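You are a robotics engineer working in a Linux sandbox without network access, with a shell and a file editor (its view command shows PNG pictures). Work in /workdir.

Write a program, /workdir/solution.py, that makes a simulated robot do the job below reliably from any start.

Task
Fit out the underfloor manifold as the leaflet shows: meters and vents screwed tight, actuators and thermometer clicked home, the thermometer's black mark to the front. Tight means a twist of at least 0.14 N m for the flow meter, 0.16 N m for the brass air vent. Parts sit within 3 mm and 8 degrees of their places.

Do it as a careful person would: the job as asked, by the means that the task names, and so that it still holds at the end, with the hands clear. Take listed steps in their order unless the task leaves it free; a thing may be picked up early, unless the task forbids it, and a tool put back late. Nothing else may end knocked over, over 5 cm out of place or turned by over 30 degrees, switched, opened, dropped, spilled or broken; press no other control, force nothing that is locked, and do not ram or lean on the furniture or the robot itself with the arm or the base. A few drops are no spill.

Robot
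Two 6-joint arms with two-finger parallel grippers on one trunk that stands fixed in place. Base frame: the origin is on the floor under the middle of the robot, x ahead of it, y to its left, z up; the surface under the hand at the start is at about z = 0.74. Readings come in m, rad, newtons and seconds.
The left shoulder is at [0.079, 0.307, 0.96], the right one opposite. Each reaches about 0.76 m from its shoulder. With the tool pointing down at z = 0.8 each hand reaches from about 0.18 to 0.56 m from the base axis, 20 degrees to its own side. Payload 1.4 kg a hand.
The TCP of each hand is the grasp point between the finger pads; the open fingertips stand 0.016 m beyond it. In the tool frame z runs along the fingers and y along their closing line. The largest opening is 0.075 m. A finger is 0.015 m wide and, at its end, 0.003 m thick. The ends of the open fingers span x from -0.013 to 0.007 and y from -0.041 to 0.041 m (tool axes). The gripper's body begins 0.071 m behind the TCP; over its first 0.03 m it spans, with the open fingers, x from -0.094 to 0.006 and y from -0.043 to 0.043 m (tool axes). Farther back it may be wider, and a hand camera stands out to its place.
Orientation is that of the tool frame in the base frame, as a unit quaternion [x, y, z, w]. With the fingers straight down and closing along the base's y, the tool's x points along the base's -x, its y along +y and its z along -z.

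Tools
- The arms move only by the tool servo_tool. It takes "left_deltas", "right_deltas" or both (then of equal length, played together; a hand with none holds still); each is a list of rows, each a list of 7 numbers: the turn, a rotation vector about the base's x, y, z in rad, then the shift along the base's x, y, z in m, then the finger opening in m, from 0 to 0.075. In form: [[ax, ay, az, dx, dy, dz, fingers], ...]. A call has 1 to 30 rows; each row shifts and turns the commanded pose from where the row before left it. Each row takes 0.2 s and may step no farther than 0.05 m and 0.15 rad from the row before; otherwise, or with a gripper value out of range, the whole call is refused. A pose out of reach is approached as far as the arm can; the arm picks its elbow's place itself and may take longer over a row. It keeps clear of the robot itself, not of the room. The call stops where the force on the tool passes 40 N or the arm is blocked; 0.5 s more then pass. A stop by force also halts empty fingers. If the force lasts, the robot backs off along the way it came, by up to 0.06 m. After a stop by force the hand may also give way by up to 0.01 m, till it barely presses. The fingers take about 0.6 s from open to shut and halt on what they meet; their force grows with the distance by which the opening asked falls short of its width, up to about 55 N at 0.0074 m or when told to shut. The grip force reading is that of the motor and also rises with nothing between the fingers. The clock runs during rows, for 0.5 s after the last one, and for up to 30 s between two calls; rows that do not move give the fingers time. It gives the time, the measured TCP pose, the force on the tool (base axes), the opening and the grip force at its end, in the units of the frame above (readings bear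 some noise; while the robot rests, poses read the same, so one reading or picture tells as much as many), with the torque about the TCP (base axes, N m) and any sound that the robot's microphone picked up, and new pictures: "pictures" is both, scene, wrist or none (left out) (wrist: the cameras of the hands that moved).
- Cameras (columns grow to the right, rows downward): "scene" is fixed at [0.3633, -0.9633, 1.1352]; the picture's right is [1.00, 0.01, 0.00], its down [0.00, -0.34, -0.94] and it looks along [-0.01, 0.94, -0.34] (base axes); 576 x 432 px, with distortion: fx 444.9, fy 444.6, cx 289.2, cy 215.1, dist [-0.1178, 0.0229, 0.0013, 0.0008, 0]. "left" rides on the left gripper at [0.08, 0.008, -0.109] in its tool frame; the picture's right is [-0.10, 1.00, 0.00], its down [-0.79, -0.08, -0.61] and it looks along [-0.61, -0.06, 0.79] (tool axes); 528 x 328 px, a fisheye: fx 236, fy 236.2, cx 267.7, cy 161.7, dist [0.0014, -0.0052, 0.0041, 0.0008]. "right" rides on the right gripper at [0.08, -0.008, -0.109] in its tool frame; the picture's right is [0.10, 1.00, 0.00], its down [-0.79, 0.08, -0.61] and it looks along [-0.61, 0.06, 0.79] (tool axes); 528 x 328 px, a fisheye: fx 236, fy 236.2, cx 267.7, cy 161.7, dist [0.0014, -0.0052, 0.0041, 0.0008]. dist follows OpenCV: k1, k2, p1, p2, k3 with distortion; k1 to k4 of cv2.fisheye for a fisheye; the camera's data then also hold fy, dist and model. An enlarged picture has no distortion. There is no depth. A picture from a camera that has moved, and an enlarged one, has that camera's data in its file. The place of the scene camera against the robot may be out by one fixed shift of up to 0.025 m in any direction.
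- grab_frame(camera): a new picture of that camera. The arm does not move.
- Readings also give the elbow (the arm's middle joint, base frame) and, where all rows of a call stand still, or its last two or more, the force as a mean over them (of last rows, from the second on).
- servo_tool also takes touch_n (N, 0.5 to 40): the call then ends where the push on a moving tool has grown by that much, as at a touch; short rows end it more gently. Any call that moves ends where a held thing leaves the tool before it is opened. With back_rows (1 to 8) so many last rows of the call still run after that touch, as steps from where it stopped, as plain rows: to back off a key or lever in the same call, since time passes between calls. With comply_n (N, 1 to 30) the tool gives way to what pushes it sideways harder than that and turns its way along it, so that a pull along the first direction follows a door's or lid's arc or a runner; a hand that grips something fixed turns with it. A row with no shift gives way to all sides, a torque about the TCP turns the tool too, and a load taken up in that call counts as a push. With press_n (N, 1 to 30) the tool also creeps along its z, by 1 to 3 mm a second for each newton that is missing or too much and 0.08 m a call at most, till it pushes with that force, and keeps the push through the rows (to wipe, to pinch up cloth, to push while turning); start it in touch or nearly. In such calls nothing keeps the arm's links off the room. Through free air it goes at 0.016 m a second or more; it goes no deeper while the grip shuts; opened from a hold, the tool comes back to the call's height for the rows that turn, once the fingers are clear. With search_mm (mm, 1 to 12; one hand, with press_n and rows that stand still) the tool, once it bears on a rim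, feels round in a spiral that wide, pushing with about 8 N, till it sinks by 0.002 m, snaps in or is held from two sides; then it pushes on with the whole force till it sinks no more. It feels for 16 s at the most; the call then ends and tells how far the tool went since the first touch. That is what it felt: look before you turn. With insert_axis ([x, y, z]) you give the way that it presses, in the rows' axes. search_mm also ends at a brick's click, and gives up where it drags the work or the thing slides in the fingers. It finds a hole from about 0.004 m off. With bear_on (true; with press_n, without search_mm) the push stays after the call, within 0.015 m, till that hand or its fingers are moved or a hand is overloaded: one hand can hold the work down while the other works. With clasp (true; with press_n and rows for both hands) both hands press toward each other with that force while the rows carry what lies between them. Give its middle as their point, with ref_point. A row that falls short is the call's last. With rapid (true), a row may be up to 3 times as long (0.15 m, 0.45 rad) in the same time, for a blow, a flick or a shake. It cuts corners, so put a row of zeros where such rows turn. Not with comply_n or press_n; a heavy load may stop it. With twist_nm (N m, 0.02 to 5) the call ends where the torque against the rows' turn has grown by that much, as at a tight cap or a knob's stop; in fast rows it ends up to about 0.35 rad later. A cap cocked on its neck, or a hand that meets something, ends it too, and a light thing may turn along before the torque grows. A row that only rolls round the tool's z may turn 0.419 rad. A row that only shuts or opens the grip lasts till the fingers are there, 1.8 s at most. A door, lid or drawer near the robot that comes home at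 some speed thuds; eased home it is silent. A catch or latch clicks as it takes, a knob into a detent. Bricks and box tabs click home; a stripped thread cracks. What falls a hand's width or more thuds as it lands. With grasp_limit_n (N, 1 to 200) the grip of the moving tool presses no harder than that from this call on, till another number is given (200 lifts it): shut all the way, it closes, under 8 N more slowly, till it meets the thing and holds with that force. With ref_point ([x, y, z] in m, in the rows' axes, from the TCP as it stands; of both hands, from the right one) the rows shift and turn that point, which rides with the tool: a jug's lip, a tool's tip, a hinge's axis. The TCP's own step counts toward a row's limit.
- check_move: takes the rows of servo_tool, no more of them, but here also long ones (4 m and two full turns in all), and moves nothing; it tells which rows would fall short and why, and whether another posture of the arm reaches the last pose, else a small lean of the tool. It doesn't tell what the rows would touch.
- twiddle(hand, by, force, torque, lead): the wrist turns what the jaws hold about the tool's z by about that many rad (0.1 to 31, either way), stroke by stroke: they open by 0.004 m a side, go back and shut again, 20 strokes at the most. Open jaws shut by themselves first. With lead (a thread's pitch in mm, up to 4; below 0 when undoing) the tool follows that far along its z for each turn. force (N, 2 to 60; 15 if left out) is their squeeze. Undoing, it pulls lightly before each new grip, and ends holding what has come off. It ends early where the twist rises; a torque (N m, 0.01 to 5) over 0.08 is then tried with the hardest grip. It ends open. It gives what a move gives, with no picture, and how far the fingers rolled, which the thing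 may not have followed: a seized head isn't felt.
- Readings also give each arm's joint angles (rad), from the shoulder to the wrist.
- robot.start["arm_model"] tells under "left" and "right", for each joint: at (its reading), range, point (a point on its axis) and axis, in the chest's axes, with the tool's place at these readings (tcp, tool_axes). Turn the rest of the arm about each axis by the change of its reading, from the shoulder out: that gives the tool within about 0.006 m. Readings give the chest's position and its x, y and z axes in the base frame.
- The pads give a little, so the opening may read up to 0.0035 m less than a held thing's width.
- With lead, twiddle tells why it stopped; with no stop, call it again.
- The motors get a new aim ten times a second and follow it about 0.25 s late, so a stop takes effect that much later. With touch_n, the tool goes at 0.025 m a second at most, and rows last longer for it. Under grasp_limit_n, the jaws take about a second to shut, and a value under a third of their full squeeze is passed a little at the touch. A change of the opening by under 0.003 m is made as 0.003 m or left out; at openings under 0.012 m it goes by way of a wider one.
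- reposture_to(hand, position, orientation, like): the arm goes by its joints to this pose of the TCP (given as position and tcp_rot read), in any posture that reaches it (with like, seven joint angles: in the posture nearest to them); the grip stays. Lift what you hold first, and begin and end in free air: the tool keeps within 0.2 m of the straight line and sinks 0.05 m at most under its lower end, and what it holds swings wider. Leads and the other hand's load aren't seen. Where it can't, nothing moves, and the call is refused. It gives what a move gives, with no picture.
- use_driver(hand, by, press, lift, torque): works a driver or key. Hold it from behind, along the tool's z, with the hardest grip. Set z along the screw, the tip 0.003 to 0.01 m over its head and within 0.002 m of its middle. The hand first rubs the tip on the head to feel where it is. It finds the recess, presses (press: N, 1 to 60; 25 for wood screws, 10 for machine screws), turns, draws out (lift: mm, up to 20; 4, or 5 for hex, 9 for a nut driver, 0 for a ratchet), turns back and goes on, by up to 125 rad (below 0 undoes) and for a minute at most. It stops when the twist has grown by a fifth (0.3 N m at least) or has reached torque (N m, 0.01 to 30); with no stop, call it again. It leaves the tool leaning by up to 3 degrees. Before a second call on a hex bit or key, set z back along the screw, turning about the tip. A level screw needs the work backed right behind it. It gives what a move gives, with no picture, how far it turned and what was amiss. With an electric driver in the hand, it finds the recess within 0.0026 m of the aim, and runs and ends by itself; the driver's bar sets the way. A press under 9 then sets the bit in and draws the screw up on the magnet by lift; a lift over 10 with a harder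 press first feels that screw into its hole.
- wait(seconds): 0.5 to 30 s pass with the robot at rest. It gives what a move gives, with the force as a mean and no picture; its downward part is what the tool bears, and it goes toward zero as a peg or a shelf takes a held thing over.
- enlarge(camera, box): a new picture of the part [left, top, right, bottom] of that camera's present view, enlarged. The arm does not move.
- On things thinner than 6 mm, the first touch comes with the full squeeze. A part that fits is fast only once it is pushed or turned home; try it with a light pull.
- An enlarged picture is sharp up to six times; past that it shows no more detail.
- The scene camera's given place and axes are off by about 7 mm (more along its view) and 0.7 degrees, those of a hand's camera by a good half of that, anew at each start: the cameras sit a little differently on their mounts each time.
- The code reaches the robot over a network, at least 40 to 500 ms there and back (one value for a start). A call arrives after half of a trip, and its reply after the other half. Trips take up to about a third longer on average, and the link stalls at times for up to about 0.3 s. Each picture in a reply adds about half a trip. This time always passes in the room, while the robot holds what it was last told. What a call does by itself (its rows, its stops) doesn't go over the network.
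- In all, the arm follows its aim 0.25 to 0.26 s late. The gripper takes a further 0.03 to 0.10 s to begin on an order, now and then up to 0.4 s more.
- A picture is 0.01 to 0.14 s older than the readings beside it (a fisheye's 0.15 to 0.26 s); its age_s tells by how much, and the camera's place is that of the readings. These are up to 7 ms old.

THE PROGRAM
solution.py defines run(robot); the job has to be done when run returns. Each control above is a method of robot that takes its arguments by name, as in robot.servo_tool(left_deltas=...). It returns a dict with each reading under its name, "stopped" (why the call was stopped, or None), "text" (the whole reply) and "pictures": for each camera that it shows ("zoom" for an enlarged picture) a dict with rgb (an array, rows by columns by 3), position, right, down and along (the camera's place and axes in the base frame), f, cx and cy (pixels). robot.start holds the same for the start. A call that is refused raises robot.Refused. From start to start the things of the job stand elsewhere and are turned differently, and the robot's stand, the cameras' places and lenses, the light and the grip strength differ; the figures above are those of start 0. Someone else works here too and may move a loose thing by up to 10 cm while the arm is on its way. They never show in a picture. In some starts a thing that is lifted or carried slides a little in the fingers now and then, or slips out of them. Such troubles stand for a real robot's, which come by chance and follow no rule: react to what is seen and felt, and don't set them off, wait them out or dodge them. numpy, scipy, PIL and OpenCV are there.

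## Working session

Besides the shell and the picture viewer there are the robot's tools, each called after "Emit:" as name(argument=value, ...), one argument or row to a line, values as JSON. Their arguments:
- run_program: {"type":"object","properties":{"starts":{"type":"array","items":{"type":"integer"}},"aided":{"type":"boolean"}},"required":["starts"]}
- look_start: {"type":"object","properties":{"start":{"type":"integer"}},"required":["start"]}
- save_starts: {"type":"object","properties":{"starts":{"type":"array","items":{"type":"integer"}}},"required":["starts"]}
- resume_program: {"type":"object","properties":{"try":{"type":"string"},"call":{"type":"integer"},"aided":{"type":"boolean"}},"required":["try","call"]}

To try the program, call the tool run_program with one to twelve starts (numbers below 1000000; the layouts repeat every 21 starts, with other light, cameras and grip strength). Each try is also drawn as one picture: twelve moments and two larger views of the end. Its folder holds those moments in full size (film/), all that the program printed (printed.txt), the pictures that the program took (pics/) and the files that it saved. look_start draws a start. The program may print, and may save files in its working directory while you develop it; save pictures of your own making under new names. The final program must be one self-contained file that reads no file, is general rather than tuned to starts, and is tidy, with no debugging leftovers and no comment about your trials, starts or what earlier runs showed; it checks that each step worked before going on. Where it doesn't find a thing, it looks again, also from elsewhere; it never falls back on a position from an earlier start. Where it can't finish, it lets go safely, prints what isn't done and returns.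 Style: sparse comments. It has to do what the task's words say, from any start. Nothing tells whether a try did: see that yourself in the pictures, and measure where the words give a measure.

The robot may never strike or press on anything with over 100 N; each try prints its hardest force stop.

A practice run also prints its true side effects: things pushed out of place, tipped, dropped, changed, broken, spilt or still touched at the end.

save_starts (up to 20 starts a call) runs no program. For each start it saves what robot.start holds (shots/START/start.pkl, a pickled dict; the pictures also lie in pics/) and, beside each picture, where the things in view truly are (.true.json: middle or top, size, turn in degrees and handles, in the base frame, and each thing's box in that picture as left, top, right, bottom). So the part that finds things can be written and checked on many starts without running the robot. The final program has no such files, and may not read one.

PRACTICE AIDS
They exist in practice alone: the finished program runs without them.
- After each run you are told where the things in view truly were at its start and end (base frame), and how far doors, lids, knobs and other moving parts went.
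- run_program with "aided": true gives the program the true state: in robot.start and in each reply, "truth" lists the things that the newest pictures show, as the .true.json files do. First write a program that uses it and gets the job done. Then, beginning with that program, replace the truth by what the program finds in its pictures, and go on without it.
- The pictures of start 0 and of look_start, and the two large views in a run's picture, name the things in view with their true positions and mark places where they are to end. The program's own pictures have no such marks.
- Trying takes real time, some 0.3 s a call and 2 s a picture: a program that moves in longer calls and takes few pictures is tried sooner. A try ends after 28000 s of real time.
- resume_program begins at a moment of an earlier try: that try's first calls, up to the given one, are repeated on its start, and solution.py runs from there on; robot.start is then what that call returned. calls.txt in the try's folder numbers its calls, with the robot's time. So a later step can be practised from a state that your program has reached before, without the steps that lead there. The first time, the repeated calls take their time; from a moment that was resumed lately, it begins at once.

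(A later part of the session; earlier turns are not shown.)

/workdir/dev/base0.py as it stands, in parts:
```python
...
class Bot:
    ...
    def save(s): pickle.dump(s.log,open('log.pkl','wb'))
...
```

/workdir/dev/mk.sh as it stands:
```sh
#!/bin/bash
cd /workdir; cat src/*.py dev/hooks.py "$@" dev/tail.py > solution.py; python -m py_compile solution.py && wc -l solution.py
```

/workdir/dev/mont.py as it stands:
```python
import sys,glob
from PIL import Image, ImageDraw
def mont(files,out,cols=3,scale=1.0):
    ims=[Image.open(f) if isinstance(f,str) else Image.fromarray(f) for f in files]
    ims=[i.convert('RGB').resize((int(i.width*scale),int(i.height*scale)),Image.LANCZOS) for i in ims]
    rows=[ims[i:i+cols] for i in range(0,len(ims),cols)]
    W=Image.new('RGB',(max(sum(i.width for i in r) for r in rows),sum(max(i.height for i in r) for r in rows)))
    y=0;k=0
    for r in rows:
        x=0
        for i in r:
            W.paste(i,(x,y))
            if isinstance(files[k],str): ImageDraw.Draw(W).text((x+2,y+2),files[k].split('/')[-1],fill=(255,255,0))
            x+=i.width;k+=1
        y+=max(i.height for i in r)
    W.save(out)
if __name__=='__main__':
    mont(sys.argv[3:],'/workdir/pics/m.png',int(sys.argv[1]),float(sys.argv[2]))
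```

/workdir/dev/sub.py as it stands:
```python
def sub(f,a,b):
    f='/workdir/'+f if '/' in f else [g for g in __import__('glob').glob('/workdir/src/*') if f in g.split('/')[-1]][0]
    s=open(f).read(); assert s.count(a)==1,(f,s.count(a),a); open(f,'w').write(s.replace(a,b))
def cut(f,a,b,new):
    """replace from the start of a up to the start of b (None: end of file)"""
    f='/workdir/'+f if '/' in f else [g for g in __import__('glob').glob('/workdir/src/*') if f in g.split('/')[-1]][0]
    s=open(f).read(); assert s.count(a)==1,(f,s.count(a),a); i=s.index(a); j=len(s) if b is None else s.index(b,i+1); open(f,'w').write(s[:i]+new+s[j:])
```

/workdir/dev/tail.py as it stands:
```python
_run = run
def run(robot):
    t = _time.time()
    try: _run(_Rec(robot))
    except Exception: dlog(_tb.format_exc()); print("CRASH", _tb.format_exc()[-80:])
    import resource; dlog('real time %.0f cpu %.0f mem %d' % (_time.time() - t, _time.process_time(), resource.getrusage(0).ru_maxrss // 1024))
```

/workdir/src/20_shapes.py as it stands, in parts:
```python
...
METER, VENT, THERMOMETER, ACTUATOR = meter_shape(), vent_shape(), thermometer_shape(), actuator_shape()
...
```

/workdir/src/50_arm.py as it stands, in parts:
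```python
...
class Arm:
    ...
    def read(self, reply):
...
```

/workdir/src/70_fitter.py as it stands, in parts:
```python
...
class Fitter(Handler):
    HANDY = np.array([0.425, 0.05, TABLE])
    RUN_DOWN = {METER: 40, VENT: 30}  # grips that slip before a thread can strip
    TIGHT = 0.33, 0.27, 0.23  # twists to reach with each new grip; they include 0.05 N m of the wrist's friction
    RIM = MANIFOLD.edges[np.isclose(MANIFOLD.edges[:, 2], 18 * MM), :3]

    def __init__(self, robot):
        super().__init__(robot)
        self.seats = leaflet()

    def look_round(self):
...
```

Emit:
run_program(
  starts=[53,72,46,70,50,54,34,35],
)

```text
start 53: the program ran to its end; ended at 1978 s after 1513 calls; force stops 0; side effects: none; picture: runs/019_start53/film.png
truly, at the start (base frame, m): underfloor manifold middle [0.549, 0.007, 0.8], turned -97.0 degrees; red locking collar middle [0.295, 0.024, 0.749], turned 129.0 degrees; red locking collar middle [0.292, 0.152, 0.749], turned -163.0 degrees; red locking collar middle [0.342, -0.051, 0.749], turned -63.0 degrees; red locking collar middle [0.347, 0.142, 0.749], turned -17.0 degrees; grey adapter ring middle [0.367, 0.012, 0.747], turned -45.0 degrees; grey adapter ring middle [0.389, -0.184, 0.747], turned 113.0 degrees; grey adapter ring middle [0.658, -0.445, 0.747], turned -158.0 degrees; grey adapter ring middle [0.309, -0.416, 0.747], turned 121.0 degrees; flow meter middle [0.41, 0.446, 0.787], turned -97.0 degrees; flow meter middle [0.469, 0.439, 0.787], turned -97.0 degrees; flow meter middle [0.403, 0.392, 0.787], turned -97.0 degrees; flow meter middle [0.463, 0.384, 0.787], turned -97.0 degrees; brass air vent middle [0.401, 0.333, 0.784], turned -97.0 degrees;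 brass air vent middle [0.47, 0.325, 0.784], turned -97.0 degrees; dial thermometer middle [0.544, 0.394, 0.761], turned -97.0 degrees
truly, at the end (base frame, m): underfloor manifold middle [0.436, 0.049, 0.8], turned -94.0 degrees; red locking collar middle [0.483, 0.018, 0.875], turned 180.0 degrees; red locking collar middle [0.487, 0.073, 0.875], turned -124.0 degrees; red locking collar middle [0.479, -0.036, 0.875], turned -82.0 degrees; red locking collar middle [0.489, 0.128, 0.875], turned -7.0 degrees; grey adapter ring middle [0.39, 0.079, 0.83], turned -35.0 degrees; grey adapter ring middle [0.394, 0.134, 0.83], turned 135.0 degrees; grey adapter ring middle [0.383, -0.03, 0.83], turned -88.0 degrees; grey adapter ring middle [0.386, 0.025, 0.83], turned -170.0 degrees; flow meter middle [0.486, 0.073, 0.875], turned -110.0 degrees; flow meter middle [0.49, 0.128, 0.875], turned 164.0 degrees; flow meter middle [0.482, 0.018, 0.875], turned -123.0 degrees; flow meter middle [0.479, -0.036, 0.875], turned -154.0 degrees; brass air vent middle [0.378, -0.093, 0.847], turned -151.0 degrees; brass air vent middle [0.474, -0.1, 0.872], turned -149.0 degrees; dial thermometer middle [0.494, 0.184, 0.859], turned -93.0 degrees
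Setback: the thermometer slipped out of the fingers.
The manifold is fitted out.

start 72: the program ran to its end; ended at 2448 s after 1776 calls; force stops 0; side effects: none; picture: runs/019_start72/film.png
truly, at the start (base frame, m): underfloor manifold middle [0.61, 0.0, 0.8], turned -90.0 degrees; red locking collar middle [0.454, 0.098, 0.749], turned 74.0 degrees; red locking collar middle [0.749, -0.115, 0.749], turned 69.0 degrees; red locking collar middle [0.407, 0.289, 0.749], turned 87.0 degrees; red locking collar middle [0.395, -0.19, 0.749], turned -135.0 degrees; grey adapter ring middle [0.408, -0.059, 0.747], turned 29.0 degrees; grey adapter ring middle [0.496, -0.369, 0.747], turned -180.0 degrees; grey adapter ring middle [0.463, -0.161, 0.747], turned -24.0 degrees; grey adapter ring middle [0.424, -0.259, 0.747], turned 93.0 degrees; flow meter middle [0.49, 0.375, 0.787], turned -82.0 degrees; flow meter middle [0.55, 0.383, 0.787], turned -82.0 degrees; flow meter middle [0.498, 0.32, 0.787], turned -82.0 degrees; flow meter middle [0.557, 0.329, 0.787], turned -82.0 degrees; brass air vent middle [0.511, 0.264, 0.784], turned -82.0 degrees; brass air vent middle [0.58, 0.273, 0.784], turned -82.0 degrees; dial thermometer middle [0.634, 0.36, 0.761], turned -82.0 degrees
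truly, at the end (base frame, m): underfloor manifold middle [0.435, -0.011, 0.8], turned -97.0 degrees; red locking collar middle [0.491, 0.066, 0.875], turned 125.0 degrees; red locking collar middle [0.473, -0.099, 0.875], turned 76.0 degrees; red locking collar middle [0.485, 0.012, 0.875], turned 51.0 degrees; red locking collar middle [0.48, -0.044, 0.875], turned -68.0 degrees; grey adapter ring middle [0.39, 0.021, 0.83], turned 37.0 degrees; grey adapter ring middle [0.396, 0.076, 0.83], turned -82.0 degrees; grey adapter ring middle [0.383, -0.033, 0.83], turned -32.0 degrees; grey adapter ring middle [0.377, -0.088, 0.83], turned 103.0 degrees; flow meter middle [0.485, 0.011, 0.875], turned -141.0 degrees; flow meter middle [0.492, 0.066, 0.875], turned -134.0 degrees; flow meter middle [0.473, -0.098, 0.875], turned -154.0 degrees; flow meter middle [0.479, -0.044, 0.875], turned -144.0 degrees; brass air vent middle [0.465, -0.161, 0.872], turned -99.0 degrees; brass air vent middle [0.37, -0.15, 0.847], turned -130.0 degrees; dial thermometer middle [0.498, 0.121, 0.859], turned -97.0 degrees
The manifold is fitted out.

start 46: the program ran to its end; ended at 2030 s after 1511 calls; force stops 0; side effects: none; picture: runs/019_start46/film.png
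truly, at the start (base frame, m): underfloor manifold middle [0.502, 0.047, 0.8], turned -107.0 degrees; red locking collar middle [0.296, -0.041, 0.749], turned 143.0 degrees; red locking collar middle [0.304, 0.227, 0.749], turned -140.0 degrees; red locking collar middle [0.297, 0.105, 0.749], turned -174.0 degrees; red locking collar middle [0.439, -0.31, 0.749], turned 94.0 degrees; grey adapter ring middle [0.293, -0.112, 0.747], turned 65.0 degrees; grey adapter ring middle [0.283, 0.024, 0.747], turned -63.0 degrees; grey adapter ring middle [0.306, -0.364, 0.747], turned -78.0 degrees; grey adapter ring middle [0.455, -0.413, 0.747], turned 12.0 degrees; flow meter middle [0.396, 0.471, 0.787], turned -87.0 degrees; flow meter middle [0.456, 0.474, 0.787], turned -87.0 degrees; flow meter middle [0.399, 0.416, 0.787], turned -87.0 degrees; flow meter middle [0.459, 0.419, 0.787], turned -87.0 degrees; brass air vent middle [0.407, 0.358, 0.784], turned -87.0 degrees; brass air vent middle [0.476, 0.362, 0.784], turned -87.0 degrees; dial thermometer middle [0.538, 0.443, 0.761], turned -87.0 degrees
truly, at the end (base frame, m): underfloor manifold middle [0.434, 0.047, 0.8], turned -109.0 degrees; red locking collar middle [0.451, -0.047, 0.875], turned 125.0 degrees; red locking collar middle [0.508, 0.108, 0.875], turned -57.0 degrees; red locking collar middle [0.489, 0.057, 0.875], turned -148.0 degrees; red locking collar middle [0.471, 0.005, 0.875], turned 136.0 degrees; grey adapter ring middle [0.415, 0.141, 0.83], turned 29.0 degrees; grey adapter ring middle [0.398, 0.089, 0.83], turned -81.0 degrees; grey adapter ring middle [0.379, 0.036, 0.83], turned 37.0 degrees; grey adapter ring middle [0.361, -0.015, 0.83], turned 82.0 degrees; flow meter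 middle [0.489, 0.057, 0.875], turned -154.0 degrees; flow meter middle [0.507, 0.109, 0.875], turned -110.0 degrees; flow meter middle [0.452, -0.047, 0.875], turned -164.0 degrees; flow meter middle [0.47, 0.005, 0.875], turned -131.0 degrees; brass air vent middle [0.431, -0.107, 0.872], turned -125.0 degrees; brass air vent middle [0.34, -0.075, 0.847], turned -142.0 degrees; dial thermometer middle [0.525, 0.161, 0.859], turned -109.0 degrees
Setback: the locking collar has moved.
The manifold is fitted out.

start 70: the program ran to its end; ended at 2117 s after 1621 calls; force stops 0; side effects: none; picture: runs/019_start70/film.png
truly, at the start (base frame, m): underfloor manifold middle [0.562, 0.028, 0.8], turned -90.0 degrees; red locking collar middle [0.384, 0.217, 0.749], turned 53.0 degrees; red locking collar middle [0.713, 0.058, 0.749], turned 179.0 degrees; red locking collar middle [0.325, -0.166, 0.749], turned 3.0 degrees; red locking collar middle [0.339, 0.088, 0.749], turned -142.0 degrees; grey adapter ring middle [0.463, -0.401, 0.747], turned -27.0 degrees; grey adapter ring middle [0.552, -0.384, 0.747], turned 35.0 degrees; grey adapter ring middle [0.373, -0.065, 0.747], turned -131.0 degrees; grey adapter ring middle [0.443, -0.324, 0.747], turned 98.0 degrees; flow meter middle [0.433, 0.401, 0.787], turned -61.0 degrees; flow meter middle [0.485, 0.43, 0.787], turned -61.0 degrees; flow meter middle [0.46, 0.353, 0.787], turned -61.0 degrees; flow meter middle [0.512, 0.382, 0.787], turned -61.0 degrees; brass air vent middle [0.493, 0.305, 0.784], turned -61.0 degrees; brass air vent middle [0.554, 0.339, 0.784], turned -61.0 degrees; dial thermometer middle [0.572, 0.439, 0.761], turned -61.0 degrees
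truly, at the end (base frame, m): underfloor manifold middle [0.441, 0.009, 0.8], turned -99.0 degrees; red locking collar middle [0.494, 0.028, 0.875], turned 14.0 degrees; red locking collar middle [0.485, -0.026, 0.875], turned -147.0 degrees; red locking collar middle [0.475, -0.081, 0.875], turned 9.0 degrees; red locking collar middle [0.503, 0.083, 0.875], turned -126.0 degrees; grey adapter ring middle [0.389, -0.011, 0.83], turned 24.0 degrees; grey adapter ring middle [0.398, 0.043, 0.83], turned 115.0 degrees; grey adapter ring middle [0.38, -0.065, 0.83], turned -126.0 degrees; grey adapter ring middle [0.407, 0.098, 0.83], turned 150.0 degrees; flow meter middle [0.493, 0.028, 0.875], turned -135.0 degrees; flow meter middle [0.502, 0.083, 0.875], turned -101.0 degrees; flow meter middle [0.476, -0.08, 0.875], turned -99.0 degrees; flow meter middle [0.484, -0.026, 0.875], turned -127.0 degrees; brass air vent middle [0.466, -0.143, 0.872], turned -148.0 degrees; brass air vent middle [0.371, -0.128, 0.847], turned -118.0 degrees; dial thermometer middle [0.511, 0.138, 0.859], turned -99.0 degrees
Setback: the locking collar has moved.
The manifold is fitted out.

start 50: the program ran to its end; ended at 2003 s after 1530 calls; force stops 0; side effects: none; picture: runs/019_start50/film.png
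truly, at the start (base frame, m): underfloor manifold middle [0.549, 0.058, 0.8], turned -96.0 degrees; red locking collar middle [0.309, -0.099, 0.749], turned -92.0 degrees; red locking collar middle [0.312, 0.075, 0.749], turned -153.0 degrees; red locking collar middle [0.382, -0.368, 0.749], turned 180.0 degrees; red locking collar middle [0.498, -0.2, 0.749], turned -162.0 degrees; grey adapter ring middle [0.358, -0.316, 0.747], turned -97.0 degrees; grey adapter ring middle [0.618, -0.38, 0.747], turned -57.0 degrees; grey adapter ring middle [0.667, -0.277, 0.747], turned 37.0 degrees; grey adapter ring middle [0.474, -0.354, 0.747], turned -24.0 degrees; flow meter middle [0.444, 0.443, 0.787], turned -81.0 degrees; flow meter middle [0.503, 0.452, 0.787], turned -81.0 degrees; flow meter middle [0.453, 0.389, 0.787], turned -81.0 degrees; flow meter middle [0.512, 0.398, 0.787], turned -81.0 degrees; brass air vent middle [0.467, 0.332, 0.784], turned -81.0 degrees; brass air vent middle [0.536, 0.343, 0.784], turned -81.0 degrees; dial thermometer middle [0.588, 0.43, 0.761], turned -81.0 degrees
truly, at the end (base frame, m): underfloor manifold middle [0.43, 0.038, 0.8], turned -97.0 degrees; red locking collar middle [0.474, 0.004, 0.875], turned -100.0 degrees; red locking collar middle [0.488, 0.114, 0.875], turned -130.0 degrees; red locking collar middle [0.481, 0.06, 0.875], turned -84.0 degrees; red locking collar middle [0.468, -0.05, 0.875], turned -127.0 degrees; grey adapter ring middle [0.385, 0.071, 0.83], turned -45.0 degrees; grey adapter ring middle [0.372, -0.038, 0.83], turned -4.0 degrees; grey adapter ring middle [0.378, 0.016, 0.83], turned 74.0 degrees; grey adapter ring middle [0.393, 0.126, 0.83], turned 42.0 degrees; flow meter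 middle [0.481, 0.06, 0.875], turned -142.0 degrees; flow meter middle [0.488, 0.114, 0.875], turned -139.0 degrees; flow meter middle [0.467, -0.05, 0.875], turned -142.0 degrees; flow meter middle [0.474, 0.005, 0.875], turned -142.0 degrees; brass air vent middle [0.459, -0.113, 0.872], turned -135.0 degrees; brass air vent middle [0.364, -0.1, 0.847], turned -156.0 degrees; dial thermometer middle [0.495, 0.169, 0.859], turned -97.0 degrees
Setback: the locking collar has moved.
The manifold is fitted out.

start 54: the program ran to its end; ended at 2260 s after 1473 calls; force stops 0; side effects: none; picture: runs/019_start54/film.png
truly, at the start (base frame, m): underfloor manifold middle [0.537, 0.111, 0.8], turned -84.0 degrees; red locking collar middle [0.327, 0.255, 0.749], turned -33.0 degrees; red locking collar middle [0.346, 0.08, 0.749], turned 72.0 degrees; red locking collar middle [0.353, -0.271, 0.749], turned 92.0 degrees; red locking collar middle [0.281, 0.032, 0.749], turned -111.0 degrees; grey adapter ring middle [0.601, -0.268, 0.747], turned 153.0 degrees; grey adapter ring middle [0.461, -0.335, 0.747], turned -179.0 degrees; grey adapter ring middle [0.376, 0.191, 0.747], turned 91.0 degrees; grey adapter ring middle [0.349, -0.039, 0.747], turned 165.0 degrees; flow meter middle [0.411, 0.495, 0.787], turned -65.0 degrees; flow meter middle [0.465, 0.52, 0.787], turned -65.0 degrees; flow meter middle [0.434, 0.445, 0.787], turned -65.0 degrees; flow meter middle [0.489, 0.47, 0.787], turned -65.0 degrees; brass air vent middle [0.463, 0.394, 0.784], turned -65.0 degrees; brass air vent middle [0.527, 0.424, 0.784], turned -65.0 degrees; dial thermometer middle [0.553, 0.522, 0.761], turned -65.0 degrees
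truly, at the end (base frame, m): underfloor manifold middle [0.429, 0.064, 0.8], turned -84.0 degrees; red locking collar middle [0.468, 0.151, 0.875], turned -39.0 degrees; red locking collar middle [0.486, -0.013, 0.875], turned 48.0 degrees; red locking collar middle [0.481, 0.042, 0.875], turned 116.0 degrees; red locking collar middle [0.475, 0.097, 0.875], turned -60.0 degrees; grey adapter ring middle [0.383, 0.031, 0.83], turned -158.0 degrees; grey adapter ring middle [0.39, -0.024, 0.83], turned -129.0 degrees; grey adapter ring middle [0.377, 0.086, 0.83], turned 127.0 degrees; grey adapter ring middle [0.371, 0.14, 0.83], turned 172.0 degrees; flow meter middle [0.474, 0.096, 0.875], turned -109.0 degrees; flow meter middle [0.468, 0.151, 0.875], turned -114.0 degrees; flow meter middle [0.486, -0.013, 0.875], turned -137.0 degrees; flow meter middle [0.48, 0.042, 0.875], turned -127.0 degrees; brass air vent middle [0.493, -0.076, 0.872], turned -130.0 degrees; brass air vent middle [0.397, -0.087, 0.847], turned -145.0 degrees; dial thermometer middle [0.461, 0.206, 0.859], turned -84.0 degrees
Setback: the locking collar has moved.
The manifold is fitted out.

start 34: the program ran to its end; ended at 2138 s after 1620 calls; force stops 0; side effects: none; picture: runs/019_start34/film.png
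truly, at the start (base frame, m): underfloor manifold middle [0.517, 0.009, 0.8], turned -93.0 degrees; red locking collar middle [0.302, 0.227, 0.749], turned 78.0 degrees; red locking collar middle [0.655, -0.101, 0.749], turned 103.0 degrees; red locking collar middle [0.303, -0.082, 0.749], turned -73.0 degrees; red locking collar middle [0.363, -0.13, 0.749], turned 15.0 degrees; grey adapter ring middle [0.31, -0.277, 0.747], turned 152.0 degrees; grey adapter ring middle [0.334, -0.337, 0.747], turned 15.0 degrees; grey adapter ring middle [0.372, -0.004, 0.747], turned -124.0 degrees; grey adapter ring middle [0.421, -0.449, 0.747], turned 71.0 degrees; flow meter middle [0.419, 0.394, 0.787], turned -84.0 degrees; flow meter middle [0.479, 0.4, 0.787], turned -84.0 degrees; flow meter middle [0.425, 0.339, 0.787], turned -84.0 degrees; flow meter middle [0.485, 0.345, 0.787], turned -84.0 degrees; brass air vent middle [0.436, 0.282, 0.784], turned -84.0 degrees; brass air vent middle [0.506, 0.289, 0.784], turned -84.0 degrees; dial thermometer middle [0.562, 0.373, 0.761], turned -84.0 degrees
truly, at the end (base frame, m): underfloor manifold middle [0.433, -0.006, 0.8], turned -96.0 degrees; red locking collar middle [0.49, 0.07, 0.875], turned 14.0 degrees; red locking collar middle [0.483, 0.015, 0.875], turned 111.0 degrees; red locking collar middle [0.472, -0.094, 0.875], turned -94.0 degrees; red locking collar middle [0.478, -0.038, 0.875], turned -21.0 degrees; grey adapter ring middle [0.387, 0.026, 0.83], turned -140.0 degrees; grey adapter ring middle [0.381, -0.028, 0.83], turned 67.0 degrees; grey adapter ring middle [0.393, 0.082, 0.83], turned -86.0 degrees; grey adapter ring middle [0.376, -0.083, 0.83], turned 173.0 degrees; flow meter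 middle [0.483, 0.016, 0.875], turned -96.0 degrees; flow meter middle [0.489, 0.071, 0.875], turned -147.0 degrees; flow meter middle [0.472, -0.093, 0.875], turned -165.0 degrees; flow meter middle [0.478, -0.038, 0.875], turned -142.0 degrees; brass air vent middle [0.465, -0.156, 0.872], turned -98.0 degrees; brass air vent middle [0.369, -0.146, 0.847], turned -129.0 degrees; dial thermometer middle [0.495, 0.126, 0.859], turned -96.0 degrees
Setback: the actuator has moved.
Setback: the right arm was held up on its way.
Setback: the actuator slipped out of the fingers.
The manifold is fitted out.

start 35: the program ran to its end; ended at 2103 s after 1603 calls; force stops 0; side effects: none; picture: runs/019_start35/film.png
truly, at the start (base frame, m): underfloor manifold middle [0.532, 0.117, 0.8], turned -89.0 degrees; red locking collar middle [0.336, 0.155, 0.749], turned 111.0 degrees; red locking collar middle [0.332, -0.032, 0.749], turned 75.0 degrees; red locking collar middle [0.392, 0.082, 0.749], turned -43.0 degrees; red locking collar middle [0.402, -0.042, 0.749], turned 178.0 degrees; grey adapter ring middle [0.736, -0.251, 0.747], turned -40.0 degrees; grey adapter ring middle [0.69, -0.175, 0.747], turned 42.0 degrees; grey adapter ring middle [0.391, -0.233, 0.747], turned -67.0 degrees; grey adapter ring middle [0.474, -0.369, 0.747], turned -156.0 degrees; flow meter middle [0.345, 0.486, 0.787], turned -85.0 degrees; flow meter middle [0.405, 0.491, 0.787], turned -85.0 degrees; flow meter middle [0.35, 0.431, 0.787], turned -85.0 degrees; flow meter middle [0.409, 0.436, 0.787], turned -85.0 degrees; brass air vent middle [0.359, 0.374, 0.784], turned -85.0 degrees; brass air vent middle [0.429, 0.379, 0.784], turned -85.0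 degrees; dial thermometer middle [0.487, 0.462, 0.761], turned -85.0 degrees
truly, at the end (base frame, m): underfloor manifold middle [0.436, 0.06, 0.8], turned -87.0 degrees; red locking collar middle [0.483, 0.089, 0.875], turned 115.0 degrees; red locking collar middle [0.489, -0.021, 0.875], turned 64.0 degrees; red locking collar middle [0.485, 0.035, 0.875], turned -72.0 degrees; red locking collar middle [0.48, 0.144, 0.875], turned -118.0 degrees; grey adapter ring middle [0.393, -0.024, 0.83], turned -59.0 degrees; grey adapter ring middle [0.39, 0.03, 0.83], turned 76.0 degrees; grey adapter ring middle [0.384, 0.14, 0.83], turned -25.0 degrees; grey adapter ring middle [0.386, 0.084, 0.83], turned -96.0 degrees; flow meter middle [0.483, 0.09, 0.875], turned -146.0 degrees; flow meter middle [0.48, 0.145, 0.875], turned -147.0 degrees; flow meter middle [0.488, -0.02, 0.875], turned -150.0 degrees; flow meter middle [0.485, 0.035, 0.875], turned -143.0 degrees; brass air vent middle [0.491, -0.084, 0.872], turned -146.0 degrees; brass air vent middle [0.395, -0.088, 0.847], turned -162.0 degrees; dial thermometer middle [0.477, 0.2, 0.859], turned -88.0 degrees
Setback: the adapter ring has moved.
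Setback: the adapter ring has moved.
The manifold is fitted out.
```

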